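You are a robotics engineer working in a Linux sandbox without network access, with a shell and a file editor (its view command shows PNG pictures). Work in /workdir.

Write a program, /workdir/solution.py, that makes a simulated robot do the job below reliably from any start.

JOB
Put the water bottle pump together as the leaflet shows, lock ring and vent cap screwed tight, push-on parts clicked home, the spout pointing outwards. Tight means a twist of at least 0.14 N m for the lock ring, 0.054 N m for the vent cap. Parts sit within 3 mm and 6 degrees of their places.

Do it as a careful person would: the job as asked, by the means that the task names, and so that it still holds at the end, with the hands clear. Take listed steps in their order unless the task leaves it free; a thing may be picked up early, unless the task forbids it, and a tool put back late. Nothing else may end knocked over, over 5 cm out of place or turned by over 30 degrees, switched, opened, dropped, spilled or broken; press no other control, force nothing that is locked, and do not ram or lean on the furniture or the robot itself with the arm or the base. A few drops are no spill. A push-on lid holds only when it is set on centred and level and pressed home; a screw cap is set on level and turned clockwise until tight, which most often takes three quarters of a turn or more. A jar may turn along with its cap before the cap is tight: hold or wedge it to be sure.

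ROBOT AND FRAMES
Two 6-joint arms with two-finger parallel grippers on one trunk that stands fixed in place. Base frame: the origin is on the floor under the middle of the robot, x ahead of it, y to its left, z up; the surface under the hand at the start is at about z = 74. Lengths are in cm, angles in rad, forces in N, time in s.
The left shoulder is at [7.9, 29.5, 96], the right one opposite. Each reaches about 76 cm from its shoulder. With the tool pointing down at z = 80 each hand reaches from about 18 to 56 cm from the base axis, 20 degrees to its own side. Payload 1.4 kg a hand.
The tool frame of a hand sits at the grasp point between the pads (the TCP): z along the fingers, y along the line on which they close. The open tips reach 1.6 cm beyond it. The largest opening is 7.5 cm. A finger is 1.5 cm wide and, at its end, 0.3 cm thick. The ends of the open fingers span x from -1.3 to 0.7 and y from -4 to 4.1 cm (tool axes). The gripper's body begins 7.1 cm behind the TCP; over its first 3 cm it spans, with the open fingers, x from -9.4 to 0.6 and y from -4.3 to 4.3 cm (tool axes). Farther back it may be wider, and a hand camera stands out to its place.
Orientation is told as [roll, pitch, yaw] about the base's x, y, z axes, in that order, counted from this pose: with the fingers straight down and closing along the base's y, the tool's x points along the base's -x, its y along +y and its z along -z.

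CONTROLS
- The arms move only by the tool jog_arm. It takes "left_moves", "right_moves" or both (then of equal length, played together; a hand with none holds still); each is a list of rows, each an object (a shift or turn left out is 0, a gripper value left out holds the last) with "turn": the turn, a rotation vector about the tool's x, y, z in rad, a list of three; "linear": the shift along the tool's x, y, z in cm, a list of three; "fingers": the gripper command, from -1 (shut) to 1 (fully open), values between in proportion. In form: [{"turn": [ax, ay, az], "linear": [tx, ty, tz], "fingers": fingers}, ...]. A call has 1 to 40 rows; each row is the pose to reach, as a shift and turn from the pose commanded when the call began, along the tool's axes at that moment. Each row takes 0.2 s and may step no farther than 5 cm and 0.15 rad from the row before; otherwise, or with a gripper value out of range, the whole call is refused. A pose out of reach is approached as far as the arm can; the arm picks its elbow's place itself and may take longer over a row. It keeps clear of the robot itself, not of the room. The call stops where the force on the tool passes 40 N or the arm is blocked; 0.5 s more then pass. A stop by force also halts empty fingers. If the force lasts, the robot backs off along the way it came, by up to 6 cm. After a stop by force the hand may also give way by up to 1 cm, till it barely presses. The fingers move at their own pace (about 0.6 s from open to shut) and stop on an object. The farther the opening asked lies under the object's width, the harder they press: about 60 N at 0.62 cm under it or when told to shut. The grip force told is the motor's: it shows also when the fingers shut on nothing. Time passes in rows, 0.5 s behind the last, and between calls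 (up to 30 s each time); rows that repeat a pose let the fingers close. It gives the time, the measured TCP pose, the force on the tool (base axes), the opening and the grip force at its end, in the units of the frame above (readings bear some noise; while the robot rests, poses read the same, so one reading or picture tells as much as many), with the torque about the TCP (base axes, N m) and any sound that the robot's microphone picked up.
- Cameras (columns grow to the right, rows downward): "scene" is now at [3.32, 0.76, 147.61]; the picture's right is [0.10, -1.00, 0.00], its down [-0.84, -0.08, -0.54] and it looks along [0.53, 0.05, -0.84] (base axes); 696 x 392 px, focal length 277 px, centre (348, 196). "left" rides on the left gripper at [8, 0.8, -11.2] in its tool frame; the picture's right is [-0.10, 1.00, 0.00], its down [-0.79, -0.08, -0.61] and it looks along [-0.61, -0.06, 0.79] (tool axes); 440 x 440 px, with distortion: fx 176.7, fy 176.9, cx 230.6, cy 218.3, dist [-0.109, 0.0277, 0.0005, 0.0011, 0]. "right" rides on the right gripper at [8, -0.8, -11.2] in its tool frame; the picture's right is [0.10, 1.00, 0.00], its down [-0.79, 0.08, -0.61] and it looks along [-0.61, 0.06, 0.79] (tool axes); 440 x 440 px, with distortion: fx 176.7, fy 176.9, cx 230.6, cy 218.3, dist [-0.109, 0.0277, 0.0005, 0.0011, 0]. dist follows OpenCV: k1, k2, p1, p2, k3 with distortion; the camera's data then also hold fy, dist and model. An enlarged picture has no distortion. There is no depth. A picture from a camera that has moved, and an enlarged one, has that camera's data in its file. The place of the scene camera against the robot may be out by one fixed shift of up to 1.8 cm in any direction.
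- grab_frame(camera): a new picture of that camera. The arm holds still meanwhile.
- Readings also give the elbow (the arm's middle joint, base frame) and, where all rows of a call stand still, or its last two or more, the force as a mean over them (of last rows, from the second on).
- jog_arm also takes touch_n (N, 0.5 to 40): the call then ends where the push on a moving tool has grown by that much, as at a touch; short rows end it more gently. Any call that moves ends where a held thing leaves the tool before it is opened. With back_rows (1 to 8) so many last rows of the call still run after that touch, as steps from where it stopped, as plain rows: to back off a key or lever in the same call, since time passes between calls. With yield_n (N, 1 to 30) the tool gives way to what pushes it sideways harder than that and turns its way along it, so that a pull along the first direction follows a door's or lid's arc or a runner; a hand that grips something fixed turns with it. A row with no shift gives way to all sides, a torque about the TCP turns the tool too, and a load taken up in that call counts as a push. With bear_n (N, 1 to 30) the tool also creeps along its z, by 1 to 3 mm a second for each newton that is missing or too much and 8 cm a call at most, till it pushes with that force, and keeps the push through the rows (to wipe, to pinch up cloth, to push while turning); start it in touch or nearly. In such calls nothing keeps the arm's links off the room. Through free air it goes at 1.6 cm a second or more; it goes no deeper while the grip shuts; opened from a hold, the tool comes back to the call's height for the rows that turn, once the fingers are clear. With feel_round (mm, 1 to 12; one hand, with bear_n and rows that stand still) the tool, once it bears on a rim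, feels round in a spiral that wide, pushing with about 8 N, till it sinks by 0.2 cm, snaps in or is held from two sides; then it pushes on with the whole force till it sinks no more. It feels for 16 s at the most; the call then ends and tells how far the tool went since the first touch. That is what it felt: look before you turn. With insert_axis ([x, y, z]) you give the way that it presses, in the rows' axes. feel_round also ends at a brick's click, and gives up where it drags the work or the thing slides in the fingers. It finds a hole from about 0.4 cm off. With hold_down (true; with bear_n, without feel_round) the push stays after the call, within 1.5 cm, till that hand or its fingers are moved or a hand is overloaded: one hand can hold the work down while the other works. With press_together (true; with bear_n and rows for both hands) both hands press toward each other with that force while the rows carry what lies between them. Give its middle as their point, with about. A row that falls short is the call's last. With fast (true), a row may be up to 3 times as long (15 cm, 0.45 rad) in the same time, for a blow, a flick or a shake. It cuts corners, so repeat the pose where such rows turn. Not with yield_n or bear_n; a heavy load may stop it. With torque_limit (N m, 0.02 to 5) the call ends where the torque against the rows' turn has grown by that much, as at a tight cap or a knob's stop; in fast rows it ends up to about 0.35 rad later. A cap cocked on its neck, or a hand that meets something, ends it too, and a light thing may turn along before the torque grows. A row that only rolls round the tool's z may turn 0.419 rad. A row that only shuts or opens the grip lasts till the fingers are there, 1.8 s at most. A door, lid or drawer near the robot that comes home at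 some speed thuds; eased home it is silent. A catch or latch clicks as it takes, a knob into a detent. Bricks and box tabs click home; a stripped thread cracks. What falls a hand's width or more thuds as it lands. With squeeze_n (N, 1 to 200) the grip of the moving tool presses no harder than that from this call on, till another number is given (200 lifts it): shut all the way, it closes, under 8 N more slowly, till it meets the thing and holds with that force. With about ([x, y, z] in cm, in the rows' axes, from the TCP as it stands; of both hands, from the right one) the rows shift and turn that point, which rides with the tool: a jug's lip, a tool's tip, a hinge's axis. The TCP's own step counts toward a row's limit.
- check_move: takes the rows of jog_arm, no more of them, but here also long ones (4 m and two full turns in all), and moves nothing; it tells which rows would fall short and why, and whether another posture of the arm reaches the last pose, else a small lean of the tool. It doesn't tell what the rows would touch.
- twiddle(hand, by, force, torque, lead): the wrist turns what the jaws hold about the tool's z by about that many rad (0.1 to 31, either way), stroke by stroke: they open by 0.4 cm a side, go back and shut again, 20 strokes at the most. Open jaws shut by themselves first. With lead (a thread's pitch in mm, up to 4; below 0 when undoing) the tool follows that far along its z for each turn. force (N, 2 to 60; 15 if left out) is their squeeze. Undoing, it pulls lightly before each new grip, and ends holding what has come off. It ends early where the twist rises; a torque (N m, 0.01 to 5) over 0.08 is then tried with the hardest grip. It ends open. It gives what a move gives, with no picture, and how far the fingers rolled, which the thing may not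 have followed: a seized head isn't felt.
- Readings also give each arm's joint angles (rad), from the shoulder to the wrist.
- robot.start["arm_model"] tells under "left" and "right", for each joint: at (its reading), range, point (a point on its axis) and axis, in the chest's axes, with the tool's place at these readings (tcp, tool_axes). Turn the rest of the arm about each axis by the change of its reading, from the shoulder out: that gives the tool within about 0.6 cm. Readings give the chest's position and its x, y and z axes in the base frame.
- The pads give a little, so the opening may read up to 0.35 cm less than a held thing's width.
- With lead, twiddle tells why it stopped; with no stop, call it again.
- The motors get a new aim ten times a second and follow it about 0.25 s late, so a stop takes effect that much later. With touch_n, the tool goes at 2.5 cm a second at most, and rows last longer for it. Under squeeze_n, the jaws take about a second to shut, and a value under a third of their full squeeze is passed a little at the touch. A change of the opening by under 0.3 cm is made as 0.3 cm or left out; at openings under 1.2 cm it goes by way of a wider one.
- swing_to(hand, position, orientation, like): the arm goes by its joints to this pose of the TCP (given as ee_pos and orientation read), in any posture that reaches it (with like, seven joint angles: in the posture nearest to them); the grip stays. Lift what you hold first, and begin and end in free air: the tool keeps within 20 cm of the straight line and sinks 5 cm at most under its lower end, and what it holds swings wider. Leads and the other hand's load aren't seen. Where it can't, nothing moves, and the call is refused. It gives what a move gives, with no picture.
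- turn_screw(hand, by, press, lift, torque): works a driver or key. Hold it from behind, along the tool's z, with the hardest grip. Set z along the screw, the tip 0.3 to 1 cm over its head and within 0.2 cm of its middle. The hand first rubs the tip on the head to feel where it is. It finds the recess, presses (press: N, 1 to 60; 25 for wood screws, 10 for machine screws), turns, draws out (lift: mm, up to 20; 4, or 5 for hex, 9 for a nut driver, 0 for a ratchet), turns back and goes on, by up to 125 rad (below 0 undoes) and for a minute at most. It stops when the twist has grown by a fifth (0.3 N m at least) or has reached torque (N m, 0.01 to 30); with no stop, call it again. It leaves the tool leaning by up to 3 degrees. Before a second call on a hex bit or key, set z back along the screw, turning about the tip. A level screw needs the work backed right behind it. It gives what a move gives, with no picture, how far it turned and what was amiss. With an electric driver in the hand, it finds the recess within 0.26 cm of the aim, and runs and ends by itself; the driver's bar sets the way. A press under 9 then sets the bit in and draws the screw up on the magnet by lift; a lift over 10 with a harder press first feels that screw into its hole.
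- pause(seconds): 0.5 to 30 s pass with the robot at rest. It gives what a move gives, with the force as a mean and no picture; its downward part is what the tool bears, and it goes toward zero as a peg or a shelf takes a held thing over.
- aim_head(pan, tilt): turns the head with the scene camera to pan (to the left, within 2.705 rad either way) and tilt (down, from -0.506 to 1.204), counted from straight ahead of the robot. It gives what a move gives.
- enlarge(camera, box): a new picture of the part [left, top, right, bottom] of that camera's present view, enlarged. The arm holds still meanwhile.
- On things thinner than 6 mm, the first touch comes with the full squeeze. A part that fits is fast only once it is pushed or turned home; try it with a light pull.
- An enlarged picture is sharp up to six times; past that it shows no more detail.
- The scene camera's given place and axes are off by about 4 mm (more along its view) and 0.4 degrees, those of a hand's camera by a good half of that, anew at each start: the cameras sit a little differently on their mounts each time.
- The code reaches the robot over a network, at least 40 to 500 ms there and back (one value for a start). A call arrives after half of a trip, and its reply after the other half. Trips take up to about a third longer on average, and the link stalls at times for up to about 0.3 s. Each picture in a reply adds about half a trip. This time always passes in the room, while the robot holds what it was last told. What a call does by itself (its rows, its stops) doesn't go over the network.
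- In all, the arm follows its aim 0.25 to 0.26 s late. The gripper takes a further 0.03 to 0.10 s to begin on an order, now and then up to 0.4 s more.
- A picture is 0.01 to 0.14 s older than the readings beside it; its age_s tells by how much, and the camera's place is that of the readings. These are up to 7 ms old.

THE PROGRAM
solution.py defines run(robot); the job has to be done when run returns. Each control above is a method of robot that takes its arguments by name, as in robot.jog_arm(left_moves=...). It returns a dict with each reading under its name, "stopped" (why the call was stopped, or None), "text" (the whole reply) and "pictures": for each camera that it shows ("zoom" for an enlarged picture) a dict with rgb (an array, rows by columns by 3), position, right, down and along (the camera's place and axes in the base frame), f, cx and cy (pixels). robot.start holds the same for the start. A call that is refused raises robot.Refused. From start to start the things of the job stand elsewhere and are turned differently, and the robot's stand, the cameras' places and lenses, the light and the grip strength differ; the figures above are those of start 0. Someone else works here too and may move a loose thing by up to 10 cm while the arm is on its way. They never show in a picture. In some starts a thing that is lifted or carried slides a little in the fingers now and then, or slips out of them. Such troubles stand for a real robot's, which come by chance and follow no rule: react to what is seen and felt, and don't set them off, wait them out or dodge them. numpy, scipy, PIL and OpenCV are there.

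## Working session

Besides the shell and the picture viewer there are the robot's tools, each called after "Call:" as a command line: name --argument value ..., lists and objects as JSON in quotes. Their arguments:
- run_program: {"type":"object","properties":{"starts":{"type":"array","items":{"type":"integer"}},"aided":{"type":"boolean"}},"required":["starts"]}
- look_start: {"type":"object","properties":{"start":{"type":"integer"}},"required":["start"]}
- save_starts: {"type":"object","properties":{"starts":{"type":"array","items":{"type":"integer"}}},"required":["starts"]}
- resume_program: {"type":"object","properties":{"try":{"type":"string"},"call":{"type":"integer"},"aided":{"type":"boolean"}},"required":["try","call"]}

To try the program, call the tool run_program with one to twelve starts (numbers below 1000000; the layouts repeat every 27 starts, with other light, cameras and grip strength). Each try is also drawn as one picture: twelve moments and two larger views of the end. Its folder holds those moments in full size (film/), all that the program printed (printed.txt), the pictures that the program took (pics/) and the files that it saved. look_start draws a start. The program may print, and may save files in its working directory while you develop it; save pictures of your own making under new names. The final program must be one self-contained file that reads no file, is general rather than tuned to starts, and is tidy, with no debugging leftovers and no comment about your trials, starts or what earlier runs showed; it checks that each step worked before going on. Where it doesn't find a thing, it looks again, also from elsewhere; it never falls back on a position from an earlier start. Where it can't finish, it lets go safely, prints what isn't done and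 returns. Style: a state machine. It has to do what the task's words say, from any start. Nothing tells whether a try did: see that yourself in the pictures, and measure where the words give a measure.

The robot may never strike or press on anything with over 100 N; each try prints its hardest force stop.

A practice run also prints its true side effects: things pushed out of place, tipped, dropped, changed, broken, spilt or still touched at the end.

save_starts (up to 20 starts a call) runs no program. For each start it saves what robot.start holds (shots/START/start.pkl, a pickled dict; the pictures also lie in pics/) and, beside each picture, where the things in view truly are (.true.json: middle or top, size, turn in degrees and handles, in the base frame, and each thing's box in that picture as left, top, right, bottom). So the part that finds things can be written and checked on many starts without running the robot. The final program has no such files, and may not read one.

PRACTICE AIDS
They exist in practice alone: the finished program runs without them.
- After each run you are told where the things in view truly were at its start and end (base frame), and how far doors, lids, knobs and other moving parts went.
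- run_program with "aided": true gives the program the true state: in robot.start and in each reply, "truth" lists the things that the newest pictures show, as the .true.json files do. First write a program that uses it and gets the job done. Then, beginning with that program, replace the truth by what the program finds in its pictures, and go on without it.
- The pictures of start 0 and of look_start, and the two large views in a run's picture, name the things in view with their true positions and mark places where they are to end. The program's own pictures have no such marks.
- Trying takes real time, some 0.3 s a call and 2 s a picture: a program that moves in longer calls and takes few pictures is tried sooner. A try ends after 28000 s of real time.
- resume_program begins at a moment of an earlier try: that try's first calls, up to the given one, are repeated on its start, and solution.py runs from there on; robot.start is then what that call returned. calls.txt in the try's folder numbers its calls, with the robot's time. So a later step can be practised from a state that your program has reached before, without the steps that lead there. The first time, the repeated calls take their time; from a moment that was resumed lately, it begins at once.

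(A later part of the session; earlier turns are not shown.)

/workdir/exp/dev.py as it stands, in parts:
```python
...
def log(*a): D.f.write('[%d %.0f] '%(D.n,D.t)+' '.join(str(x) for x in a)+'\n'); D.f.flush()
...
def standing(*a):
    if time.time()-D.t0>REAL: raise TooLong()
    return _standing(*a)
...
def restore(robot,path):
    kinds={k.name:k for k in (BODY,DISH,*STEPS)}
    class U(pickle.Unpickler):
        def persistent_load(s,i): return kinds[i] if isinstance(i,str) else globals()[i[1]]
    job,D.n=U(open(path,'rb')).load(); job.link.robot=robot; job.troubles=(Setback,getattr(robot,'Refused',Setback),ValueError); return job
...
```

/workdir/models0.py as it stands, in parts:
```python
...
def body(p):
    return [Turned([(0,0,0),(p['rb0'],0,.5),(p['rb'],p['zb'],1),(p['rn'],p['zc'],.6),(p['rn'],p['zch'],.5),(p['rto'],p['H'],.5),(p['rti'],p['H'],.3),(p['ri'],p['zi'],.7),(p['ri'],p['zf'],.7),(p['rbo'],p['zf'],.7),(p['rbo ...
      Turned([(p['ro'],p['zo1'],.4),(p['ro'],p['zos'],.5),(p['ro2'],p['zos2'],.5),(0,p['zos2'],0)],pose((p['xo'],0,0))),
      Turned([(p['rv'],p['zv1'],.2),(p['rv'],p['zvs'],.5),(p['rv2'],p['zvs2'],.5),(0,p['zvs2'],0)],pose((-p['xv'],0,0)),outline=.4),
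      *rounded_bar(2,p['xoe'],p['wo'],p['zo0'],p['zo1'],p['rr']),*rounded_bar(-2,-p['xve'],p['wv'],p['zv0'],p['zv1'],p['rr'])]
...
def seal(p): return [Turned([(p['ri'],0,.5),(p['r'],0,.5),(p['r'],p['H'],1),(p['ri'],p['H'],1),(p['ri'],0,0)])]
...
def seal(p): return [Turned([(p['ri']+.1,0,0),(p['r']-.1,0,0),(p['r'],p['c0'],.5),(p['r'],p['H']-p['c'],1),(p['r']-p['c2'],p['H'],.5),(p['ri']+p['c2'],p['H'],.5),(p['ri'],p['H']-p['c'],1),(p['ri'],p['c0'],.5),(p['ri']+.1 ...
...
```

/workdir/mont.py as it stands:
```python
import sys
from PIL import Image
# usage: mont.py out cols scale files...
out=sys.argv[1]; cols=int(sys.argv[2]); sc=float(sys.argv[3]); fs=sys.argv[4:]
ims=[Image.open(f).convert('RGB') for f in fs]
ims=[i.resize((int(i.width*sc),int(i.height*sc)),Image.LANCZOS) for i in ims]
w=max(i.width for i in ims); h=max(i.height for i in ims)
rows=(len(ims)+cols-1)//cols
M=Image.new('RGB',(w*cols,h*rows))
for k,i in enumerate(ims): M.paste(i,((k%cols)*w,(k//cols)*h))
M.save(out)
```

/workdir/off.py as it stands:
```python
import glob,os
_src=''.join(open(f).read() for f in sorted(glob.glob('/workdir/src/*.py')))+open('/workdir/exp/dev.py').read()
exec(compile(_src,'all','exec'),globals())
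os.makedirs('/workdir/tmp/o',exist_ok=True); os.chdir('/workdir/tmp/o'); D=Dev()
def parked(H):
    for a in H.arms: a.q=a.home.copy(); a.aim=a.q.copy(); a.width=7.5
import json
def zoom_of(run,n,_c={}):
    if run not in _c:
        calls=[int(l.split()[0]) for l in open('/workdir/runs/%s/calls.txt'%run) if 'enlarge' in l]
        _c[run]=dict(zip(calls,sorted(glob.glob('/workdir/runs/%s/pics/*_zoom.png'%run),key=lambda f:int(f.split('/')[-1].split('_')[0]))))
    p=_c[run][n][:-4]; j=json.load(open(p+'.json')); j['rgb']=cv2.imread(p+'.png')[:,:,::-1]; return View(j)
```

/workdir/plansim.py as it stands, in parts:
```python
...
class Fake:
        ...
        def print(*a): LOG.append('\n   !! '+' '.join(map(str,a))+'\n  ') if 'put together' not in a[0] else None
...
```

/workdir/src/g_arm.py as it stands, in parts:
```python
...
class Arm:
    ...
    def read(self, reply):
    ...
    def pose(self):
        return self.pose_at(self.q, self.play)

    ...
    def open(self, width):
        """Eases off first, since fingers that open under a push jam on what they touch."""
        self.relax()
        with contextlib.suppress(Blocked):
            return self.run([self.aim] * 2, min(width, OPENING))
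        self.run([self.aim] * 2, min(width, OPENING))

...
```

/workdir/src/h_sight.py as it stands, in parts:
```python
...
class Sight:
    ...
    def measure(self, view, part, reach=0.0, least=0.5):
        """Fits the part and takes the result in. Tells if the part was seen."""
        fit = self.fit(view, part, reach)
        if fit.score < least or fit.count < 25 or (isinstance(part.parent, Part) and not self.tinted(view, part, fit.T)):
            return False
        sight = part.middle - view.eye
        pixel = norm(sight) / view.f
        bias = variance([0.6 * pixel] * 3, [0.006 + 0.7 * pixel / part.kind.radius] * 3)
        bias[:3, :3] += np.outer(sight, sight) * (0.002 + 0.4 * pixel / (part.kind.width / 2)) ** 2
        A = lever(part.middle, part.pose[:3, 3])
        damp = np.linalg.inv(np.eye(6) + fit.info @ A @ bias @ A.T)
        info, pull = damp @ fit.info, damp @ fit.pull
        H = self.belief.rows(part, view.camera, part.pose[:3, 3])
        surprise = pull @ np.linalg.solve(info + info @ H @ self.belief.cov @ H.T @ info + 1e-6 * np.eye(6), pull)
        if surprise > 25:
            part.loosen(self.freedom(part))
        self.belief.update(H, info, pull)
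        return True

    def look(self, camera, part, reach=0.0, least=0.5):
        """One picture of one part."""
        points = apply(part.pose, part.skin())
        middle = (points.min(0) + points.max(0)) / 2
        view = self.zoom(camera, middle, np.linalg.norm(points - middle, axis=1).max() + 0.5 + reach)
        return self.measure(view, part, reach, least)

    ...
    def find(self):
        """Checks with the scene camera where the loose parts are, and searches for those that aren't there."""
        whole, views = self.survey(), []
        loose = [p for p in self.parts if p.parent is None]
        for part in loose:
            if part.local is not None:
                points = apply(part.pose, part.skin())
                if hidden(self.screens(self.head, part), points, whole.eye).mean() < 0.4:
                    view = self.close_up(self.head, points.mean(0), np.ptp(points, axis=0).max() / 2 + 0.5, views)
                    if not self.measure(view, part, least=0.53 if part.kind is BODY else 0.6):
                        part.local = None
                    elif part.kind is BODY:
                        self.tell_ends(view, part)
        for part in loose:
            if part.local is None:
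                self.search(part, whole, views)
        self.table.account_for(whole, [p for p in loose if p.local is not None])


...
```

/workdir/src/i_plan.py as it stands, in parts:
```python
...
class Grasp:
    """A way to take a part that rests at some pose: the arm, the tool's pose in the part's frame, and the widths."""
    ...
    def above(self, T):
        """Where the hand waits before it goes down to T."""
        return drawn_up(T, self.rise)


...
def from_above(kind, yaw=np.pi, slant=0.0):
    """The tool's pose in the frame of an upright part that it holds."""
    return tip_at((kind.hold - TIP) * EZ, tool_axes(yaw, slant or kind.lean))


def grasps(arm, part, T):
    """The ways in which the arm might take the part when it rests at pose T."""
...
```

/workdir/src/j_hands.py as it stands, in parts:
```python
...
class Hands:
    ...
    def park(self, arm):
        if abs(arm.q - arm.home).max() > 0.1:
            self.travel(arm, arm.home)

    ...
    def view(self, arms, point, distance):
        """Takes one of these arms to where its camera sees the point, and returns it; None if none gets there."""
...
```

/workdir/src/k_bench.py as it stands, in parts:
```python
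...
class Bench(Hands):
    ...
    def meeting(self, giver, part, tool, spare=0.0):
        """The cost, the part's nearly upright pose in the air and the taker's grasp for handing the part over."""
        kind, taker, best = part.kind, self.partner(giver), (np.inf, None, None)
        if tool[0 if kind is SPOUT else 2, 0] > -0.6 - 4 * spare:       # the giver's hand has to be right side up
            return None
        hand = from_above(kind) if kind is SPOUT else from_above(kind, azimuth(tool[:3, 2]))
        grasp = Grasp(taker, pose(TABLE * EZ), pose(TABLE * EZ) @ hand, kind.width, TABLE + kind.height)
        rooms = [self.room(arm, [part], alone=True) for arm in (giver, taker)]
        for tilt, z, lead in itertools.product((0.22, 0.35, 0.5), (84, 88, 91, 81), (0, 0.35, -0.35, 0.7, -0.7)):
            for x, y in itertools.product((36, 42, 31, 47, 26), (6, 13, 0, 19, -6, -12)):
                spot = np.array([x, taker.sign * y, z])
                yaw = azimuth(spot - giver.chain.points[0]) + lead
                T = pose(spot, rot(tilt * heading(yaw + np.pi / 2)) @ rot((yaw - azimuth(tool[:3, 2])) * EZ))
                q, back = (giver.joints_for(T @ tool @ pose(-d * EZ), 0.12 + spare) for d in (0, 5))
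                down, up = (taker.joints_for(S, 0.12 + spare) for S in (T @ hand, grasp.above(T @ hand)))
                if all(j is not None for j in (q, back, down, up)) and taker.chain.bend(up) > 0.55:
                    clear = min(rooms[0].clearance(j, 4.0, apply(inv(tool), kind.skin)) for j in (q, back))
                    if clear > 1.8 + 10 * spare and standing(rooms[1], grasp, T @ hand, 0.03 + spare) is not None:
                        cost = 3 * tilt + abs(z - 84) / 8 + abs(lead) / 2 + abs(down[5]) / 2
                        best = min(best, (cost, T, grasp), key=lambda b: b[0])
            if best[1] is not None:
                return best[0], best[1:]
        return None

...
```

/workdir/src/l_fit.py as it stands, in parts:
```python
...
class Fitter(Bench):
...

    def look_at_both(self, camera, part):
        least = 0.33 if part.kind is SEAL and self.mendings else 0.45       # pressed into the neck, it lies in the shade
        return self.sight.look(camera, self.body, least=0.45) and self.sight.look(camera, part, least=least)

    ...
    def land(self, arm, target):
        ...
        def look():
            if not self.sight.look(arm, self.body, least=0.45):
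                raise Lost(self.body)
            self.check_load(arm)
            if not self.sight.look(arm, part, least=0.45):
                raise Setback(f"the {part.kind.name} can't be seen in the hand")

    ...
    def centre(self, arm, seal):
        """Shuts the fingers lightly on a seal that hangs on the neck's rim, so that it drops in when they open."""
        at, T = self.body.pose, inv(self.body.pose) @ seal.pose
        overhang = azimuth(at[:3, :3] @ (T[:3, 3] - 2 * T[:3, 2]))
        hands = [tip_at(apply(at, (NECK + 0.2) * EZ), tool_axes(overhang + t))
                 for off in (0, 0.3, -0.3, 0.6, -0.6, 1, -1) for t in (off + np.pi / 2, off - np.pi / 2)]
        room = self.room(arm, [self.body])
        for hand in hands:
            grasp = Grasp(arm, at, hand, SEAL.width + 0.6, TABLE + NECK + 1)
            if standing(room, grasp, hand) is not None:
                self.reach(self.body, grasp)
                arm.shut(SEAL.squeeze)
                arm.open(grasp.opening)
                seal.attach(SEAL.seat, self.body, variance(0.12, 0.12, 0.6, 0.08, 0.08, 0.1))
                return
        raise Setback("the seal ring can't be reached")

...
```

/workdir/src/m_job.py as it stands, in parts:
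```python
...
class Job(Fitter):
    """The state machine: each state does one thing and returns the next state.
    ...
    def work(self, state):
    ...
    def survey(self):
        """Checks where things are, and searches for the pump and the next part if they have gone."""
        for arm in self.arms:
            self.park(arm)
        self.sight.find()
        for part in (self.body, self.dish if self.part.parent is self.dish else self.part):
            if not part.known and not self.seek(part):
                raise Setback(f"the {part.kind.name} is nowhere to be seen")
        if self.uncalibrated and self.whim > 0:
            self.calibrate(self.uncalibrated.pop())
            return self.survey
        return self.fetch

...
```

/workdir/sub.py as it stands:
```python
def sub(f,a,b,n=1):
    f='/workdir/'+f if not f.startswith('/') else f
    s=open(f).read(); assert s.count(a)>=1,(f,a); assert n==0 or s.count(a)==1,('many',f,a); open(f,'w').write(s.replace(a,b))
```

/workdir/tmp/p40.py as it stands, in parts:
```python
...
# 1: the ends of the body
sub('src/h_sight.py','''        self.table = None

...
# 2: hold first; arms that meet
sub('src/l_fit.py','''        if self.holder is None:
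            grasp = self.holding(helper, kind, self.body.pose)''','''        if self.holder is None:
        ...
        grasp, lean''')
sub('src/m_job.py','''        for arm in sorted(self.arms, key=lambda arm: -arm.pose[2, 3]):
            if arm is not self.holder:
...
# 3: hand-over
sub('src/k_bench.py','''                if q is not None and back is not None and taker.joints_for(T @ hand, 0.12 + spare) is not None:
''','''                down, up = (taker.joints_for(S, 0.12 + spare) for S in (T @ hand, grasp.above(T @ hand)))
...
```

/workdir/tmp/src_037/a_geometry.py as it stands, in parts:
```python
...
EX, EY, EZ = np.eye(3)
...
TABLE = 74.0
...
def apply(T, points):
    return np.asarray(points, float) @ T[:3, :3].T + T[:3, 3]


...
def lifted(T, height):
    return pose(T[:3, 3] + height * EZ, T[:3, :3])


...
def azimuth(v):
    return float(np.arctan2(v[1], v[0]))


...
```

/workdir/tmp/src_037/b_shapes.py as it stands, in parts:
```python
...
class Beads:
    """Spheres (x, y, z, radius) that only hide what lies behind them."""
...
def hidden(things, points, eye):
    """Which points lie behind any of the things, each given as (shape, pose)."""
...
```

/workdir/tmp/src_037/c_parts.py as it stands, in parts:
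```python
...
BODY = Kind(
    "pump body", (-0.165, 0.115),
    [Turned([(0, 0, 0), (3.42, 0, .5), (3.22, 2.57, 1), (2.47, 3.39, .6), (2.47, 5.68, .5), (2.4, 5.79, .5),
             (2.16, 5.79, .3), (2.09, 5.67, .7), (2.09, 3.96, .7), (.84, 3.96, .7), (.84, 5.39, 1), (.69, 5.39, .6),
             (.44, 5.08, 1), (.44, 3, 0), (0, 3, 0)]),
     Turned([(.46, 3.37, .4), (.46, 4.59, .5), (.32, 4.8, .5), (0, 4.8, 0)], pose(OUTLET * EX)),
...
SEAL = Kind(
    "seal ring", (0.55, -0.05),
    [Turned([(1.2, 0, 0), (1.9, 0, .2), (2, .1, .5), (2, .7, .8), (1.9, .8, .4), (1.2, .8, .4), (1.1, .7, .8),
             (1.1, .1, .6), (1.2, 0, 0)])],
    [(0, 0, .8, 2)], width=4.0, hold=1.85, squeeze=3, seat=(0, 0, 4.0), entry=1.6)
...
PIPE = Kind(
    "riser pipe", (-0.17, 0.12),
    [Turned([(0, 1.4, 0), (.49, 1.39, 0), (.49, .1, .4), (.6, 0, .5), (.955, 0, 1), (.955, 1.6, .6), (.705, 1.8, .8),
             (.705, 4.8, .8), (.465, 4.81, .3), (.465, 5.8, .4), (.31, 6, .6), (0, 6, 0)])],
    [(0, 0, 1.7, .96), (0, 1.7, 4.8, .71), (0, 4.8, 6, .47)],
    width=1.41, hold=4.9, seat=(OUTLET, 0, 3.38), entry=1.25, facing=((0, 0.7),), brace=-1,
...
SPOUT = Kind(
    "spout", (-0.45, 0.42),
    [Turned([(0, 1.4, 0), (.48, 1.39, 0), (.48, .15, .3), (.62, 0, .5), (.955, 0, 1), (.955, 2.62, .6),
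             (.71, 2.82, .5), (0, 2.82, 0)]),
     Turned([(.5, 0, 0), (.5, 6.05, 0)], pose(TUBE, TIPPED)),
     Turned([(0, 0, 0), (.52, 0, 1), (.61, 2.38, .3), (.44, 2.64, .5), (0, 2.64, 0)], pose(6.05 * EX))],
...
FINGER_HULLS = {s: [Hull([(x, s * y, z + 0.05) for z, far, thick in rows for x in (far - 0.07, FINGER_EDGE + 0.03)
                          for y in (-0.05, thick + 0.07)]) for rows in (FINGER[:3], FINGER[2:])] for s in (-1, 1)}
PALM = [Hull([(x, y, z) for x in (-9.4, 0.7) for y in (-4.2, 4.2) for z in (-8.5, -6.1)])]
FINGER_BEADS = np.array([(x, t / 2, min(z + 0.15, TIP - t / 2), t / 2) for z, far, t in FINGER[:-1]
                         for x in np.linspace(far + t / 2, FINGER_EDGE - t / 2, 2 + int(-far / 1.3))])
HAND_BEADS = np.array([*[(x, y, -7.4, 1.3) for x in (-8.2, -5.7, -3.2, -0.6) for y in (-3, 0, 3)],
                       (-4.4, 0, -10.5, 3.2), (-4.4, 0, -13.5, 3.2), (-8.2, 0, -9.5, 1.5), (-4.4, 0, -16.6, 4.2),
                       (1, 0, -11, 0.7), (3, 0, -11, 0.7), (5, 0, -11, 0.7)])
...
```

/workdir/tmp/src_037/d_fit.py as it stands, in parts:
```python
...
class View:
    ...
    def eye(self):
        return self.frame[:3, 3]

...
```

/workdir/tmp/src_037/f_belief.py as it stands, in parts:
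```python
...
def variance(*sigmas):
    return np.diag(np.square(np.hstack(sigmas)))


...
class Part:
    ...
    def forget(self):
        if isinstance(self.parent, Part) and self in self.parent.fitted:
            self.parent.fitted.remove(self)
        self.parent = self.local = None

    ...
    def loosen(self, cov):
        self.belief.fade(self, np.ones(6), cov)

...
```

View /workdir/tmp/m.png

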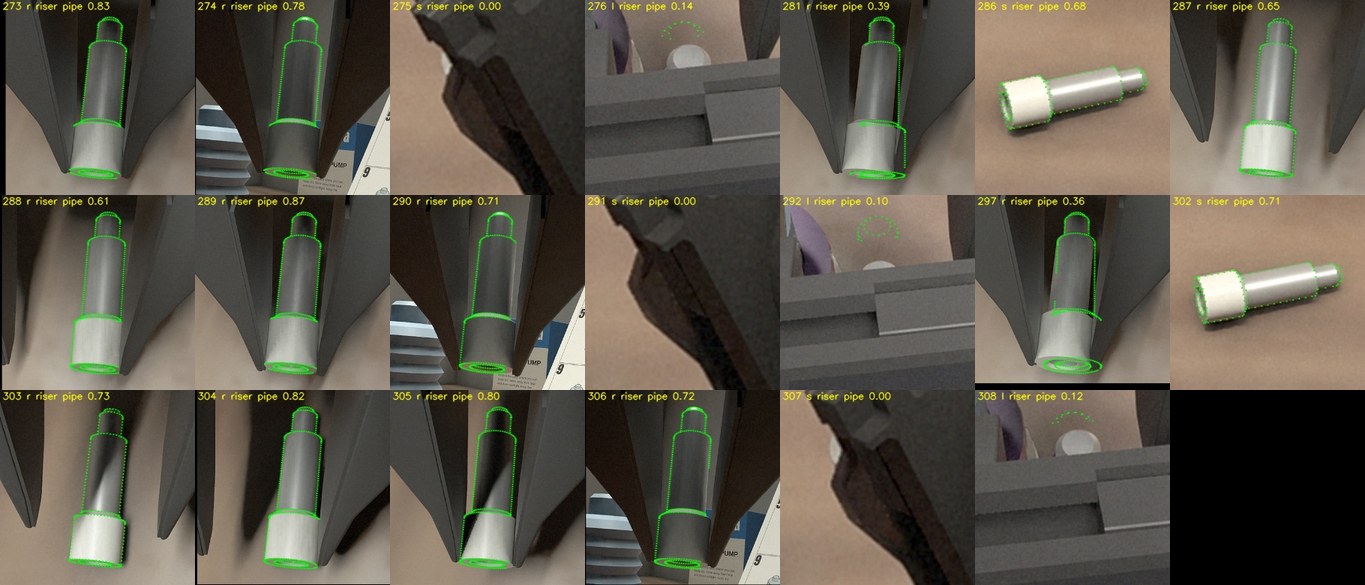

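```bash
cd /workdir && cat > tmp/t36.py <<'EOF'
exec(open('/workdir/off.py').read())
H=restore(None,'/workdir/runs/039_start19/cp/890_recover.pkl')
for kind in (PIPE,SPOUT):
    part=H.parts[kind]; giver,taker=H.arms[1],H.arms[0]
    T=pose((45,0,TABLE))@kind.lying[0]
    for g in grasps(giver,part,T):
        tool=g.tool
        if tool[0 if kind is SPOUT else 2,0]>-0.6: continue
        out=[]
        for off in (0,.35,-.35,.7,-.7) if kind is PIPE else (0,):
            hand=from_above(kind) if kind is SPOUT else from_above(kind,azimuth(tool[:3,2])+off)
            G=Grasp(taker,pose(TABLE*EZ),pose(TABLE*EZ)@hand,kind.width,TABLE+kind.height)
            def beads(T,w): 
                f=FINGER_BEADS+(0,w/2,0,0); h=np.vstack([f,f*(1,-1,1,1),HAND_BEADS,np.r_[taker.mount[:3,3],1.8]]); return np.c_[apply(T,h[:,:3]),h[:,3]]
            a=beads(tool,g.width); cl=[];vis=[]
            for S in (G.above(hand),lifted(hand,1.4),hand):
                b=beads(S,G.opening); d=cdist(a[:,:3],b[:,:3])-a[:,3:]-b[:,3]; cl.append((d.min(),d[-21:,-21:].min()))
                sc=[*[(FINGER_HULLS[s],tool@pose(s*g.width/2*EY)) for s in(-1,1)],(PALM,tool),([Beads(a[2*len(FINGER_BEADS)+12:])],np.eye(4))]
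                vis.append(1-hidden(sc,kind.skin,apply(S,taker.mount[:3,3])).mean())
            out.append('cl %.1f/%.1f vis %.2f %.2f'%(*np.min(cl,0),*vis[:2]))
        print(kind.name[:5],'slant %.2f'%g.slant,'z',tool[:3,2],'|'.join(out))
EOF
python tmp/t36.py; for r in runs/03[679]_*; do awk -v r=$(basename $r) '/ take (riser|spout)/{t=$NF; if(h){h=2}else{s=$NF}} /hand_over/{h=1; printf "%s slant %s: ",r,s} h==2&&/fit#/{printf "%s %s ",$5,$(NF>0&&$5=="riser"?7:6)} h==2&&/descend|TROUBLE/{print ($3=="TROUBLE"?"FAIL":""); h=0}' $r/log.txt; done | awk '{k=$4 $3; a[k]=a[k] " " $5 "/" $7 $8} END{for(k in a) print k,a[k]}' | sort
```

```text
riser slant 0.00 z [1.   0.   0.08] cl 1.1/4.7 vis 0.94 0.94|cl 0.7/4.8 vis 0.92 0.91|cl 0.7/4.8 vis 0.89 0.89|cl 0.3/5.1 vis 0.89 0.87|cl 0.3/5.3 vis 0.88 0.86
riser slant 0.50 z [0.97 0.25 0.08] cl 1.1/4.7 vis 0.92 0.92|cl 1.0/4.8 vis 0.90 0.90|cl 1.0/4.9 vis 0.92 0.90|cl 0.6/5.2 vis 0.88 0.87|cl 0.6/5.6 vis 0.90 0.89
riser slant 0.50 z [ 0.97 -0.25  0.08] cl 1.1/4.8 vis 0.91 0.91|cl 1.0/4.9 vis 0.93 0.93|cl 1.0/4.9 vis 0.89 0.88|cl 0.6/5.2 vis 0.90 0.89|cl 0.6/5.7 vis 0.88 0.86
riser slant 0.20 z [0.96 0.   0.27] cl 1.2/6.8 vis 0.94 0.94|cl 1.1/6.9 vis 0.92 0.92|cl 1.1/7.0 vis 0.91 0.89|cl 0.9/7.3 vis 0.89 0.89|cl 0.9/7.2 vis 0.89 0.88
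riser slant 0.54 z [0.93 0.24 0.27] cl 1.3/6.9 vis 0.92 0.93|cl 1.1/6.9 vis 0.92 0.91|cl 1.1/7.1 vis 0.93 0.92|cl 1.1/7.4 vis 0.92 0.91|cl 1.1/7.5 vis 0.93 0.91
riser slant 0.54 z [ 0.93 -0.24  0.27] cl 1.3/6.9 vis 0.91 0.91|cl 1.1/7.0 vis 0.94 0.94|cl 1.1/7.0 vis 0.92 0.90|cl 1.1/7.4 vis 0.93 0.91|cl 1.1/7.5 vis 0.92 0.91
riser slant 0.20 z [ 0.99 -0.   -0.12] cl 0.8/2.8 vis 0.94 0.94|cl 0.2/3.1 vis 0.89 0.85|cl 0.2/3.1 vis 0.87 0.85|cl -0.2/3.3 vis 0.87 0.82|cl -0.2/3.5 vis 0.85 0.81
riser slant 0.54 z [ 0.96  0.24 -0.12] cl 1.1/2.9 vis 0.92 0.92|cl 0.5/3.1 vis 0.90 0.87|cl 0.5/3.1 vis 0.90 0.88|cl 0.1/3.3 vis 0.87 0.85|cl 0.1/3.8 vis 0.88 0.85
riser slant 0.54 z [ 0.96 -0.24 -0.12] cl 1.1/2.9 vis 0.91 0.91|cl 0.5/3.2 vis 0.92 0.90|cl 0.5/3.1 vis 0.88 0.85|cl 0.1/3.4 vis 0.88 0.87|cl 0.1/3.8 vis 0.86 0.85
riser slant 0.45 z [0.86 0.   0.5 ] cl 1.4/9.7 vis 0.94 0.94|cl 1.2/9.7 vis 0.93 0.92|cl 1.2/9.9 vis 0.92 0.91|cl 1.2/10.2 vis 0.92 0.91|cl 1.2/9.5 vis 0.92 0.91
riser slant 0.67 z [0.84 0.22 0.5 ] cl 1.6/9.8 vis 0.96 0.96|cl 1.3/9.8 vis 0.95 0.95|cl 1.3/10.0 vis 0.96 0.95|cl 1.3/10.3 vis 0.94 0.94|cl 1.2/9.8 vis 0.95 0.94
riser slant 0.67 z [ 0.84 -0.22  0.5 ] cl 1.6/9.8 vis 0.95 0.95|cl 1.3/9.9 vis 0.96 0.96|cl 1.3/10.0 vis 0.95 0.95|cl 1.2/10.3 vis 0.95 0.95|cl 1.3/9.8 vis 0.94 0.94
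riser slant 0.45 z [ 0.93 -0.   -0.36] cl 0.3/0.9 vis 0.09 0.00|cl -0.2/1.2 vis 0.06 0.00|cl -0.2/2.0 vis 0.00 0.00|cl -0.8/1.0 vis 0.06 0.00|cl -0.8/1.0 vis 0.32 0.00
riser slant 0.67 z [ 0.9   0.22 -0.37] cl 0.5/0.8 vis 0.24 0.00|cl -0.1/1.3 vis 0.10 0.00|cl -0.0/1.8 vis 0.08 0.00|cl -0.5/1.3 vis 0.20 0.00|cl -0.4/1.2 vis 0.61 0.11
riser slant 0.67 z [ 0.9  -0.22 -0.37] cl 0.5/0.8 vis 0.23 0.00|cl -0.0/1.1 vis 0.23 0.00|cl -0.1/2.0 vis 0.07 0.00|cl -0.4/1.2 vis 0.24 0.00|cl -0.5/1.3 vis 0.60 0.18
riser slant 0.75 z [0.68 0.   0.74] cl 1.8/12.3 vis 0.96 0.96|cl 1.8/12.6 vis 0.94 0.94|cl 1.8/12.0 vis 0.94 0.94|cl 1.7/13.0 vis 0.94 0.94|cl 1.7/11.7 vis 0.94 0.93
riser slant 0.90 z [0.65 0.18 0.73] cl 1.8/12.4 vis 0.95 0.95|cl 1.8/12.8 vis 0.95 0.95|cl 1.8/12.1 vis 0.96 0.96|cl 1.8/13.1 vis 0.94 0.94|cl 1.7/11.8 vis 0.95 0.95
riser slant 0.90 z [ 0.65 -0.18  0.73] cl 1.8/12.5 vis 0.95 0.95|cl 1.8/12.8 vis 0.95 0.95|cl 1.8/12.1 vis 0.94 0.94|cl 1.7/13.2 vis 0.95 0.95|cl 1.8/11.8 vis 0.94 0.94
spout slant 0.00 z [ 0.06 -1.   -0.  ] cl 1.7/3.6 vis 0.72 0.69
spout slant 0.50 z [ 0.06 -0.97 -0.25] cl 1.7/2.6 vis 0.81 0.78
spout slant 0.50 z [ 0.06 -0.97  0.25] cl 1.9/5.1 vis 0.88 0.86
spout slant 0.20 z [ 0.25 -0.97 -0.  ] cl 1.4/3.1 vis 0.74 0.71
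spout slant 0.54 z [ 0.25 -0.94 -0.24] cl 1.1/1.9 vis 0.82 0.81
spout slant 0.54 z [ 0.25 -0.94  0.24] cl 1.6/4.7 vis 0.88 0.88
spout slant 0.20 z [-0.14 -0.99 -0.  ] cl 2.0/4.2 vis 0.72 0.70
spout slant 0.54 z [-0.14 -0.96 -0.24] cl 2.0/3.4 vis 0.80 0.78
spout slant 0.54 z [-0.14 -0.96  0.24] cl 2.1/5.6 vis 0.85 0.85
spout slant 0.45 z [ 0.49 -0.87 -0.  ] cl 0.7/2.5 vis 0.78 0.75
spout slant 0.67 z [ 0.48 -0.85 -0.22] cl 0.4/1.2 vis 0.87 0.85
spout slant 0.67 z [ 0.48 -0.85  0.22] cl 1.2/4.2 vis 0.92 0.92
spout slant 0.45 z [-0.38 -0.92 -0.  ] cl 2.3/5.1 vis 0.69 0.68
spout slant 0.67 z [-0.38 -0.9  -0.22] cl 2.2/4.4 vis 0.79 0.78
spout slant 0.67 z [-0.38 -0.9   0.22] cl 2.1/6.2 vis 0.88 0.86
spout slant 0.75 z [ 0.72 -0.69 -0.  ] cl -0.3/2.1 vis 0.80 0.78
spout slant 0.90 z [ 0.72 -0.67 -0.18] cl -0.2/0.9 vis 0.85 0.85
spout slant 0.90 z [ 0.72 -0.67  0.18] cl 0.4/3.7 vis 0.96 0.96
037_start120.00:  slant/spout0.76 slant/spout0.78 slant/spout0.78
039_start190.45:  slant/riser0.63 slant/039_start19slant
riser0.00:  0.74/0.72 0.74/0.75 0.71/0.79 0.75/0.76 0.80/0.71 0.81/0.81 0.76/0.75 0.78/0.83 0.77/0.85 0.79/0.79 0.79/0.79
riser0.20:  0.73/0.76 0.79/0.74 0.78/0.81 0.83/0.76
riser0.45:  0.14/slant0.45: 0.10/slant0.45: 0.12/slant0.45:
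riser0.50:  0.76/0.83
riser0.54:  0.73/0.73 0.82/0.84
riser0.67:  0.66/0.68
spout0.00:  0.81/0.63 0.71/0.72 0.77/0.76 0.84/0.82 0.76/0.74 0.41/slant0.00: 0.71/0.70 0.85/0.82 0.80/0.78 0.80/0.83 0.76/0.74 0.81/0.76
spout0.20:  0.81/0.77 0.77/0.80 0.77/0.77 0.77/0.79 0.79/0.77 0.75/0.80
spout0.45:  0.77/0.77 0.70/0.71
spout0.54:  0.77/0.73
```

```bash
cd /workdir && cat > tmp/p41.py <<'EOF'
from sub import sub
sub('src/k_bench.py','''        if tool[0 if kind is SPOUT else 2, 0] > -0.6 - 4 * spare:       # the giver's hand has to be right side up
            return None
''','''        if tool[0 if kind is SPOUT else 2, 0] > -0.6 - 4 * spare:       # the giver's hand has to be right side up
            return None
        if kind is PIPE and tool[2, 2] < -0.25 + spare:                 # or it hides the pipe from the taker
            return None
''')
sub('src/k_bench.py','''                    if clear > 1.8 + 10 * spare and standing(rooms[1], grasp, T @ hand, 0.03 + spare) is not None:
''','''                    rooms[1].other = giver.beads(q, 1.0 if kind is SPOUT else 1.9)
                    if clear > 1.8 + 10 * spare and (standing(rooms[1], grasp, T @ hand, 0.03 + spare) or 0) > 14 * spare:
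''')
sub('src/l_fit.py','''    def look_at_both(self, camera, part):
''','''    def look_at_pump(self, camera):
        return self.sight.look(camera, self.body, least=0.38) or self.sight.look(camera, self.body, reach=2.5)

    def look_at_both(self, camera, part):
''')
sub('src/l_fit.py','''        return self.sight.look(camera, self.body, least=0.45) and self.sight.look(camera, part, least=least)''',
'''        return self.look_at_pump(camera) and self.sight.look(camera, part, least=least)''')
sub('src/l_fit.py','''            if not self.sight.look(arm, self.body, least=0.45):
                raise Lost''','''            if not self.look_at_pump(arm):
                raise Lost''')
sub('src/l_fit.py','''                arm.open(grasp.opening)
                seal.attach''','''                arm.open(grasp.opening)
                self.body.loosen(variance(0.5, 0.5, 0, 0, 0, 0.05))
                seal.attach''')
sub('src/h_sight.py','''        loose = [p for p in self.parts if p.parent is None]
        for part in loose:
            if part.local is not None:''','''        loose = sorted((p for p in self.parts if p.parent is None), key=lambda p: not (p.kind is BODY and p.known))
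        for part in loose:
            if part.local is not None:''')
sub('src/h_sight.py','''            return False
        sight = part.middle - view.eye''','''            return False
        if part.kind is SEAL and isinstance(part.parent, Arm):      # squashed by the grip, its outline would mislead
            return True
        sight = part.middle - view.eye''')
sub('src/m_job.py','''            self.park(arm)
        return self.survey if self.todo else self.finish

    def finish''','''            self.park(arm)
        if self.todo and self.whim > 1 and self.part.parent is None:        # it may have been mistaken
            self.part.forget()
        return self.survey if self.todo else self.finish

    def finish''')
EOF
PYTHONPATH=.:$PYTHONPATH python tmp/p41.py; cat > exp/e23.py <<'EOF'

def main(robot):
    H=Job(robot); _adv=Job.advance
    def adv(s): return None
    adv.__name__='advance'
    Job.advance=adv
    H.work(H.wake)
EOF
./mk.sh exp/dev.py exp/e23.py; python - <<'EOF'
import pickle,glob,re
for run in sorted(glob.glob('/workdir/runs/039*')):
    n=[int(l[1:].split()[0]) for l in open(run+'/log.txt') if 'STATE fit seal' in l][0]
    r=[r for r in pickle.load(open(run+'/rec.pkl','rb')) if r[0]<=n][-1]; print(min(r[3]['left_width'],r[3]['right_width']),max(r[3]['left_grip_force'],r[3]['right_grip_force']),end=' | ')
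EOF
(./pt.sh 0 5 > tmp/pt0.txt 2>&1 &)
```

```text
3.75 2.8 | 3.71 4.6 | 3.7 3.4 | 3.69 4.4 | 3.7 4.1 | 3.74 2.3 | 3.74 3.3 | 3.74 2.7 | 
```

Call:
run_program --starts '[12,14,15,0,17,18,8,3]'

```text
start 12: the program ran to its end; ended at 131 s after 98 calls; force stops 0; side effects: none; picture: runs/040_start12/film.png
truly, at the start (base frame, cm): pump body middle [37.3, -14.7, 76.9], turned -75.0 degrees; seal ring middle [57.2, 0.2, 74.4], turned -11.0 degrees; valve ball middle [50.7, 13.4, 75.2], turned -86.0 degrees; bellows middle [49.7, -10.5, 77.6], turned -171.0 degrees; valve cage middle [58.7, 12.8, 75.3], turned 100.0 degrees; lock ring middle [46.2, 24.3, 74.9], turned -33.0 degrees; vent cap middle [50.1, 2.5, 74.8], turned -27.0 degrees; riser pipe middle [54.0, -31.9, 74.8], turned -108.0 degrees; spout middle [64.9, -7.4, 74.8], turned -121.0 degrees; press top middle [58.6, -17.0, 75.0], turned 104.0 degrees; small dish middle [50.7, 13.4, 74.5], turned -86.0 degrees
truly, at the end (base frame, cm): pump body middle [37.2, -14.6, 76.9], turned -75.0 degrees; seal ring middle [37.3, -14.5, 78.4], turned 8.0 degrees; valve ball middle [50.7, 13.4, 75.2], turned -86.0 degrees; bellows middle [49.7, -10.5, 77.6], turned -171.0 degrees; valve cage middle [58.7, 12.8, 75.3], turned 100.0 degrees; lock ring middle [46.2, 24.3, 74.9], turned -33.0 degrees; vent cap middle [50.1, 2.5, 74.8], turned -27.0 degrees; riser pipe middle [54.0, -31.9, 74.8], turned -108.0 degrees; spout middle [64.9, -7.4, 74.8], turned -121.0 degrees; press top middle [58.6, -17.0, 75.0], turned 104.0 degrees; small dish middle [50.7, 13.4, 74.5], turned -86.0 degrees; frosted lens middle [52.0, -52.0, 74.8], turned -90.0 degrees

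start 14: the program ran to its end; ended at 226 s after 151 calls; force stops 0; side effects: none; picture: runs/040_start14/film.png
truly, at the start (base frame, cm): pump body middle [52.6, 6.4, 76.9], turned 2.0 degrees; seal ring middle [40.5, 40.9, 74.4], turned 90.0 degrees; valve ball middle [49.6, 16.5, 75.2], turned -97.0 degrees; bellows middle [61.0, 24.8, 77.6], turned 180.0 degrees; valve cage middle [35.3, 3.9, 75.3], turned -173.0 degrees; lock ring middle [38.9, 11.8, 74.9], turned 85.0 degrees; vent cap middle [54.4, -19.0, 74.8], turned 155.0 degrees; riser pipe middle [50.2, 24.1, 74.8], turned -167.0 degrees; spout middle [39.4, -9.8, 74.8], turned -171.0 degrees; press top middle [53.7, -3.1, 75.0], turned 117.0 degrees; new lamp disc middle [37.0, -40.0, 74.9], turned -90.0 degrees; frosted lens middle [47.0, -37.0, 74.8], turned -90.0 degrees; small dish middle [49.6, 16.5, 74.5], turned -97.0 degrees; reflector middle [55.0, -43.0, 75.2], turned -90.0 degrees
truly, at the end (base frame, cm): pump body middle [39.5, -24.0, 76.9], turned 88.0 degrees; seal ring middle [39.5, -24.1, 78.4], turned 31.0 degrees; valve ball middle [49.6, 16.5, 75.2], turned -97.0 degrees; bellows middle [61.0, 24.8, 77.6], turned 180.0 degrees; valve cage middle [35.3, 3.9, 75.3], turned -173.0 degrees; lock ring middle [38.9, 11.8, 74.9], turned 85.0 degrees; vent cap middle [54.4, -19.0, 74.8], turned 155.0 degrees; riser pipe middle [50.2, 24.1, 74.8], turned -167.0 degrees; spout middle [39.4, -9.8, 74.8], turned -171.0 degrees; press top middle [53.7, -3.1, 75.0], turned 117.0 degrees; frosted lens middle [47.0, -37.0, 74.8], turned -90.0 degrees; new lamp disc middle [37.0, -40.0, 74.9], turned -90.0 degrees; reflector middle [55.0, -43.0, 75.2], turned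 -90.0 degrees; small dish middle [49.6, 16.5, 74.5], turned -97.0 degrees; burnt lamp disc middle [33.0, -65.0, 74.9], turned -90.0 degrees

start 15: the program ran to its end; ended at 231 s after 168 calls; force stops 0; side effects: none; picture: runs/040_start15/film.png
truly, at the start (base frame, cm): pump body middle [53.4, 1.0, 76.9], turned -14.0 degrees; seal ring middle [43.9, -17.9, 74.4], turned -130.0 degrees; valve ball middle [40.7, 2.5, 75.2], turned -95.0 degrees; bellows middle [60.2, 14.3, 77.6], turned -150.0 degrees; valve cage middle [55.8, 20.5, 75.3], turned -128.0 degrees; lock ring middle [40.3, 16.7, 74.9], turned 149.0 degrees; vent cap middle [39.3, -8.9, 74.8], turned 117.0 degrees; riser pipe middle [62.8, -16.4, 74.8], turned -161.0 degrees; spout middle [47.9, -25.8, 74.8], turned 179.0 degrees; press top middle [65.9, -4.6, 75.0], turned -162.0 degrees; small dish middle [40.7, 2.5, 74.5], turned -95.0 degrees; new lamp disc middle [42.0, -50.0, 74.9], turned -90.0 degrees; frosted lens middle [52.0, -47.0, 74.8], turned -90.0 degrees
truly, at the end (base frame, cm): pump body middle [40.1, 28.2, 76.9], turned -84.0 degrees; seal ring middle [40.0, 28.3, 78.4], turned -48.0 degrees; valve ball middle [40.7, 2.5, 75.2], turned -95.0 degrees; bellows middle [60.2, 14.3, 77.6], turned -150.0 degrees; valve cage middle [55.8, 20.5, 75.3], turned -128.0 degrees; lock ring middle [40.3, 16.7, 74.9], turned 149.0 degrees; vent cap middle [39.3, -8.9, 74.8], turned 117.0 degrees; riser pipe middle [62.8, -16.4, 74.8], turned -161.0 degrees; spout middle [47.9, -25.8, 74.8], turned 179.0 degrees; press top middle [65.9, -4.6, 75.0], turned -162.0 degrees; small dish middle [40.7, 2.5, 74.5], turned -95.0 degrees; new lamp disc middle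 [42.0, -50.0, 74.9], turned -90.0 degrees; frosted lens middle [52.0, -47.0, 74.8], turned -90.0 degrees; spot lamp base middle [49.0, -65.0, 76.9], turned -90.0 degrees; reflector middle [60.0, -53.0, 75.2], turned -90.0 degrees

start 0: the program ran to its end; ended at 208 s after 145 calls; force stops 0; side effects: none; picture: runs/040_start0/film.png
truly, at the start (base frame, cm): pump body middle [49.0, 1.4, 76.9], turned -98.0 degrees; seal ring middle [57.8, -2.6, 74.4], turned -31.0 degrees; valve ball middle [46.4, 17.2, 75.2], turned -120.0 degrees; bellows middle [34.6, 19.7, 77.6], turned 105.0 degrees; valve cage middle [47.1, 29.6, 75.3], turned 165.0 degrees; lock ring middle [50.5, -13.4, 74.9], turned 114.0 degrees; vent cap middle [42.8, -12.9, 74.8], turned 132.0 degrees; riser pipe middle [41.4, -2.6, 74.8], turned 158.0 degrees; spout middle [34.4, 1.0, 74.8], turned 129.0 degrees; press top middle [51.0, -25.9, 75.0], turned -49.0 degrees; new lamp disc middle [37.0, -50.0, 74.9], turned -90.0 degrees; small dish middle [46.4, 17.2, 74.5], turned -120.0 degrees; frosted lens middle [47.0, -47.0, 74.8], turned -90.0 degrees; spot lamp base middle [44.0, -65.0, 76.9], turned -90.0 degrees; reflector middle [55.0, -53.0, 75.2], turned -90.0 degrees; burnt lamp disc middle [33.0, -75.0, 74.9], turned -90.0 degrees
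truly, at the end (base frame, cm): pump body middle [49.0, 1.4, 76.9], turned -98.0 degrees; seal ring middle [49.0, 1.6, 78.4], turned 140.0 degrees; valve ball middle [46.4, 17.2, 75.2], turned -120.0 degrees; bellows middle [34.6, 19.7, 77.6], turned 105.0 degrees; valve cage middle [47.1, 29.6, 75.3], turned 165.0 degrees; lock ring middle [50.5, -13.4, 74.9], turned 114.0 degrees; vent cap middle [42.8, -12.9, 74.8], turned 132.0 degrees; riser pipe middle [41.4, -2.6, 74.8], turned 158.0 degrees; spout middle [34.4, 1.0, 74.8], turned 129.0 degrees; press top middle [51.0, -25.9, 75.0], turned -49.0 degrees; small dish middle [46.4, 17.2, 74.5], turned -120.0 degrees; leaflet middle [72.5, 0.3, 87.3], turned -88.0 degrees; new lamp disc middle [37.0, -50.0, 74.9], turned -90.0 degrees; frosted lens middle [47.0, -47.0, 74.8], turned -90.0 degrees; reflector middle [55.0, -53.0, 75.2], turned -90.0 degrees; spot lamp base middle [44.0, -65.0, 76.9], turned -90.0 degrees

start 17: the program ran to its end; ended at 117 s after 108 calls; force stops 0; side effects: none; picture: runs/040_start17/film.png
truly, at the start (base frame, cm): pump body middle [46.7, 30.0, 76.9], turned -71.0 degrees; seal ring middle [30.5, 31.9, 74.4], turned -178.0 degrees; valve ball middle [35.8, 15.9, 75.2], turned -98.0 degrees; bellows middle [47.5, 14.1, 77.6], turned 60.0 degrees; valve cage middle [61.3, -6.7, 75.3], turned 156.0 degrees; lock ring middle [55.7, 5.2, 74.9], turned -135.0 degrees; vent cap middle [47.6, 0.2, 74.8], turned 27.0 degrees; riser pipe middle [37.7, 3.1, 74.8], turned 95.0 degrees; spout middle [32.6, -14.2, 74.8], turned 154.0 degrees; press top middle [55.0, -24.3, 75.0], turned -102.0 degrees; small dish middle [35.8, 15.9, 74.5], turned -98.0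 degrees; new lamp disc middle [37.0, -45.0, 74.9], turned -90.0 degrees; frosted lens middle [47.0, -42.0, 74.8], turned -90.0 degrees; spot lamp base middle [44.0, -60.0, 76.9], turned -90.0 degrees; reflector middle [55.0, -48.0, 75.2], turned -90.0 degrees; burnt lamp disc middle [33.0, -70.0, 74.9], turned -90.0 degrees
truly, at the end (base frame, cm): pump body middle [46.7, 30.0, 76.9], turned -72.0 degrees; seal ring middle [46.7, 30.0, 78.4], turned -87.0 degrees; valve ball middle [35.8, 15.9, 75.2], turned -98.0 degrees; bellows middle [47.5, 14.1, 77.6], turned 60.0 degrees; valve cage middle [61.3, -6.7, 75.3], turned 156.0 degrees; lock ring middle [55.7, 5.2, 74.9], turned -135.0 degrees; vent cap middle [47.6, 0.2, 74.8], turned 27.0 degrees; riser pipe middle [37.7, 3.1, 74.8], turned 95.0 degrees; spout middle [32.6, -14.2, 74.8], turned 154.0 degrees; press top middle [55.0, -24.3, 75.0], turned -102.0 degrees; small dish middle [35.8, 15.9, 74.5], turned -98.0 degrees; new lamp disc middle [37.0, -45.0, 74.9], turned -90.0 degrees; frosted lens middle [47.0, -42.0, 74.8], turned -90.0 degrees; pump carton middle [80.0, 38.0, 81.5], turned -76.0 degrees; spot lamp base middle [44.0, -60.0, 76.9], turned -90.0 degrees; reflector middle [55.0, -48.0, 75.2], turned -90.0 degrees
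fetch: the seal ring is not where it was

start 18: the program ran to its end; ended at 167 s after 126 calls; force stops 0; side effects: none; picture: runs/040_start18/film.png
truly, at the start (base frame, cm): pump body middle [55.0, 5.6, 76.9], turned -102.0 degrees; seal ring middle [47.5, 26.6, 74.4], turned -36.0 degrees; valve ball middle [39.7, 12.7, 75.2], turned -91.0 degrees; bellows middle [51.1, -13.2, 77.6], turned 50.0 degrees; valve cage middle [65.1, 2.9, 75.3], turned -27.0 degrees; lock ring middle [60.1, -10.3, 74.9], turned 98.0 degrees; vent cap middle [35.4, -12.6, 74.8], turned -80.0 degrees; riser pipe middle [50.6, -5.8, 74.8], turned -112.0 degrees; spout middle [38.0, -19.0, 74.8], turned -6.0 degrees; press top middle [43.0, -3.9, 75.0], turned 97.0 degrees; small dish middle [39.7, 12.7, 74.5], turned -91.0 degrees; new lamp disc middle [42.0, -45.0, 74.9], turned -90.0 degrees; frosted lens middle [52.0, -42.0, 74.8], turned -90.0 degrees
truly, at the end (base frame, cm): pump body middle [38.4, 23.2, 76.9], turned -85.0 degrees; seal ring middle [38.4, 23.4, 78.4], turned -48.0 degrees; valve ball middle [39.7, 12.7, 75.2], turned -91.0 degrees; bellows middle [51.1, -13.2, 77.6], turned 50.0 degrees; valve cage middle [65.1, 2.9, 75.3], turned -27.0 degrees; lock ring middle [60.1, -10.3, 74.9], turned 98.0 degrees; vent cap middle [35.4, -12.6, 74.8], turned -80.0 degrees; riser pipe middle [50.6, -5.8, 74.8], turned -112.0 degrees; spout middle [38.0, -19.0, 74.8], turned -6.0 degrees; press top middle [43.0, -3.9, 75.0], turned 97.0 degrees; small dish middle [39.7, 12.7, 74.5], turned -91.0 degrees; new lamp disc middle [42.0, -45.0, 74.9], turned -90.0 degrees; frosted lens middle [52.0, -42.0, 74.8], turned -90.0 degrees;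 spot lamp base middle [49.0, -60.0, 76.9], turned -90.0 degrees; reflector middle [60.0, -48.0, 75.2], turned -90.0 degrees; burnt lamp disc middle [38.0, -70.0, 74.9], turned -90.0 degrees

start 8: the program ran to its end; ended at 199 s after 114 calls; force stops 0; side effects: none; picture: runs/040_start8/film.png
truly, at the start (base frame, cm): pump body middle [39.8, 26.7, 76.9], turned -71.0 degrees; seal ring middle [21.6, 4.2, 74.4], turned 143.0 degrees; valve ball middle [32.0, 12.8, 75.2], turned -128.0 degrees; bellows middle [49.6, 3.3, 77.6], turned 66.0 degrees; valve cage middle [24.4, 19.5, 75.3], turned -167.0 degrees; lock ring middle [50.4, -7.4, 74.9], turned -119.0 degrees; vent cap middle [30.7, 3.5, 74.8], turned 175.0 degrees; riser pipe middle [20.3, 11.7, 74.8], turned -170.0 degrees; spout middle [38.9, -5.3, 74.8], turned 108.0 degrees; press top middle [26.4, -7.4, 75.0], turned 171.0 degrees; frosted lens middle [37.0, -42.0, 74.8], turned -90.0 degrees; new lamp disc middle [27.0, -45.0, 74.9], turned -90.0 degrees; reflector middle [45.0, -48.0, 75.2], turned -90.0 degrees; spot lamp base middle [34.0, -60.0, 76.9], turned -90.0 degrees; small dish middle [32.0, 12.8, 74.5], turned -128.0 degrees; pump carton middle [70.0, 38.0, 81.5], turned -76.0 degrees
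truly, at the end (base frame, cm): pump body middle [39.7, 26.7, 76.9], turned -72.0 degrees; seal ring middle [39.7, 26.7, 78.4], turned 25.0 degrees; valve ball middle [32.0, 12.8, 75.2], turned -128.0 degrees; bellows middle [49.6, 3.3, 77.6], turned 66.0 degrees; valve cage middle [24.4, 19.5, 75.3], turned -167.0 degrees; lock ring middle [50.4, -7.4, 74.9], turned -119.0 degrees; vent cap middle [30.7, 3.5, 74.8], turned 175.0 degrees; riser pipe middle [20.3, 11.7, 74.8], turned -170.0 degrees; spout middle [38.9, -5.3, 74.8], turned 108.0 degrees; press top middle [26.4, -7.4, 75.0], turned 171.0 degrees; small dish middle [32.0, 12.8, 74.5], turned -128.0 degrees; new lamp disc middle [27.0, -45.0, 74.9], turned -90.0 degrees; frosted lens middle [37.0, -42.0, 74.8], turned -90.0 degrees; leaflet middle [66.1, 8.9, 87.3], turned -89.0 degrees; pump carton middle [70.0, 38.0, 81.5], turned -76.0 degrees; reflector middle [45.0, -48.0, 75.2], turned -90.0 degrees

start 3: the program ran to its end; ended at 180 s after 139 calls; force stops 0; side effects: none; picture: runs/040_start3/film.png
truly, at the start (base frame, cm): pump body middle [57.2, -11.5, 76.9], turned -100.0 degrees; seal ring middle [57.4, 22.6, 74.4], turned -174.0 degrees; valve ball middle [52.2, 9.3, 75.2], turned -110.0 degrees; bellows middle [47.0, -2.7, 77.6], turned -46.0 degrees; valve cage middle [41.3, 25.8, 75.3], turned -157.0 degrees; lock ring middle [39.9, 15.4, 74.9], turned 31.0 degrees; vent cap middle [50.7, -22.8, 74.8], turned 163.0 degrees; riser pipe middle [60.3, -22.4, 74.8], turned -171.0 degrees; spout middle [37.9, -19.3, 74.8], turned 53.0 degrees; press top middle [65.5, 7.8, 75.0], turned 9.0 degrees; small dish middle [52.2, 9.3, 74.5], turned -110.0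 degrees
truly, at the end (base frame, cm): pump body middle [48.9, 19.2, 76.9], turned -95.0 degrees; seal ring middle [49.0, 19.3, 78.4], turned -180.0 degrees; valve ball middle [52.2, 9.3, 75.2], turned -110.0 degrees; bellows middle [47.0, -2.7, 77.6], turned -46.0 degrees; valve cage middle [41.3, 25.8, 75.3], turned -157.0 degrees; lock ring middle [39.9, 15.4, 74.9], turned 31.0 degrees; vent cap middle [50.7, -22.8, 74.8], turned 163.0 degrees; riser pipe middle [60.3, -22.4, 74.8], turned -171.0 degrees; spout middle [37.9, -19.3, 74.8], turned 53.0 degrees; press top middle [65.5, 7.8, 75.0], turned 9.0 degrees; small dish middle [52.2, 9.3, 74.5], turned -110.0 degrees; new lamp disc middle [42.0, -55.0, 74.9], turned -90.0 degrees; pump carton middle [85.0, 28.0, 81.5], turned -76.0 degrees; frosted lens middle [52.0, -52.0, 74.8], turned -90.0 degrees; leaflet middle [81.6, -6.3, 87.3], turned -91.0 degrees
```

```bash
cd /workdir && for r in runs/040_*; do echo -n "$(basename $r): "; awk '/STATE fit seal/{f=1} f&&/off seat/{printf " || %s %s %s",$5,$6,$7} /TROUBLE|  *press |centre/{printf " %s",$3}' $r/log.txt ; echo; done; cat tmp/pt0.txt
```

```text
040_start0:  fit#6 search fit#25 fit#36 fit#49 || 0.04 -0.03 0.025
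040_start12:  fit#6 search fit#26 fit#38 fit#51 || 0.12 -0.03 0.026
040_start14:  fit#6 search fit#20 fit#24 fit#28 fit#35 fit#48 fit#61 || 0.27 -0.40 0.047
040_start15:  fit#6 search fit#16 fit#35 fit#48 fit#61 || 0.00 -0.00 0.000 press || 0.08 -0.03 0.012
040_start17:  fit#6 search fit#23 fit#26 fit#34 TROUBLE fit#46 || 0.10 -0.00 0.016
040_start18:  fit#6 search fit#12 fit#20 fit#22 fit#35 fit#48 || 0.00 0.00 0.000 press || 0.03 -0.00 0.024
040_start3:  fit#6 search fit#14 fit#17 fit#39 fit#52 || 0.00 0.00 0.000 press || 0.09 -0.05 0.018
040_start8:  fit#6 search fit#37 fit#50 || 0.08 -0.00 0.019
```

```bash
cd /workdir && f=""; for r in runs/040_*; do for i in $(awk '/STATE check/{f=1} f&&/fit#.*seal/{print substr($3,5)}' $r/log.txt | head -4); do f="$f $(printf "$r/ov/%03d.jpg" $i)"; done; done; python mont.py tmp/m.png 6 0.85 $f
```

```text
(no output)
```

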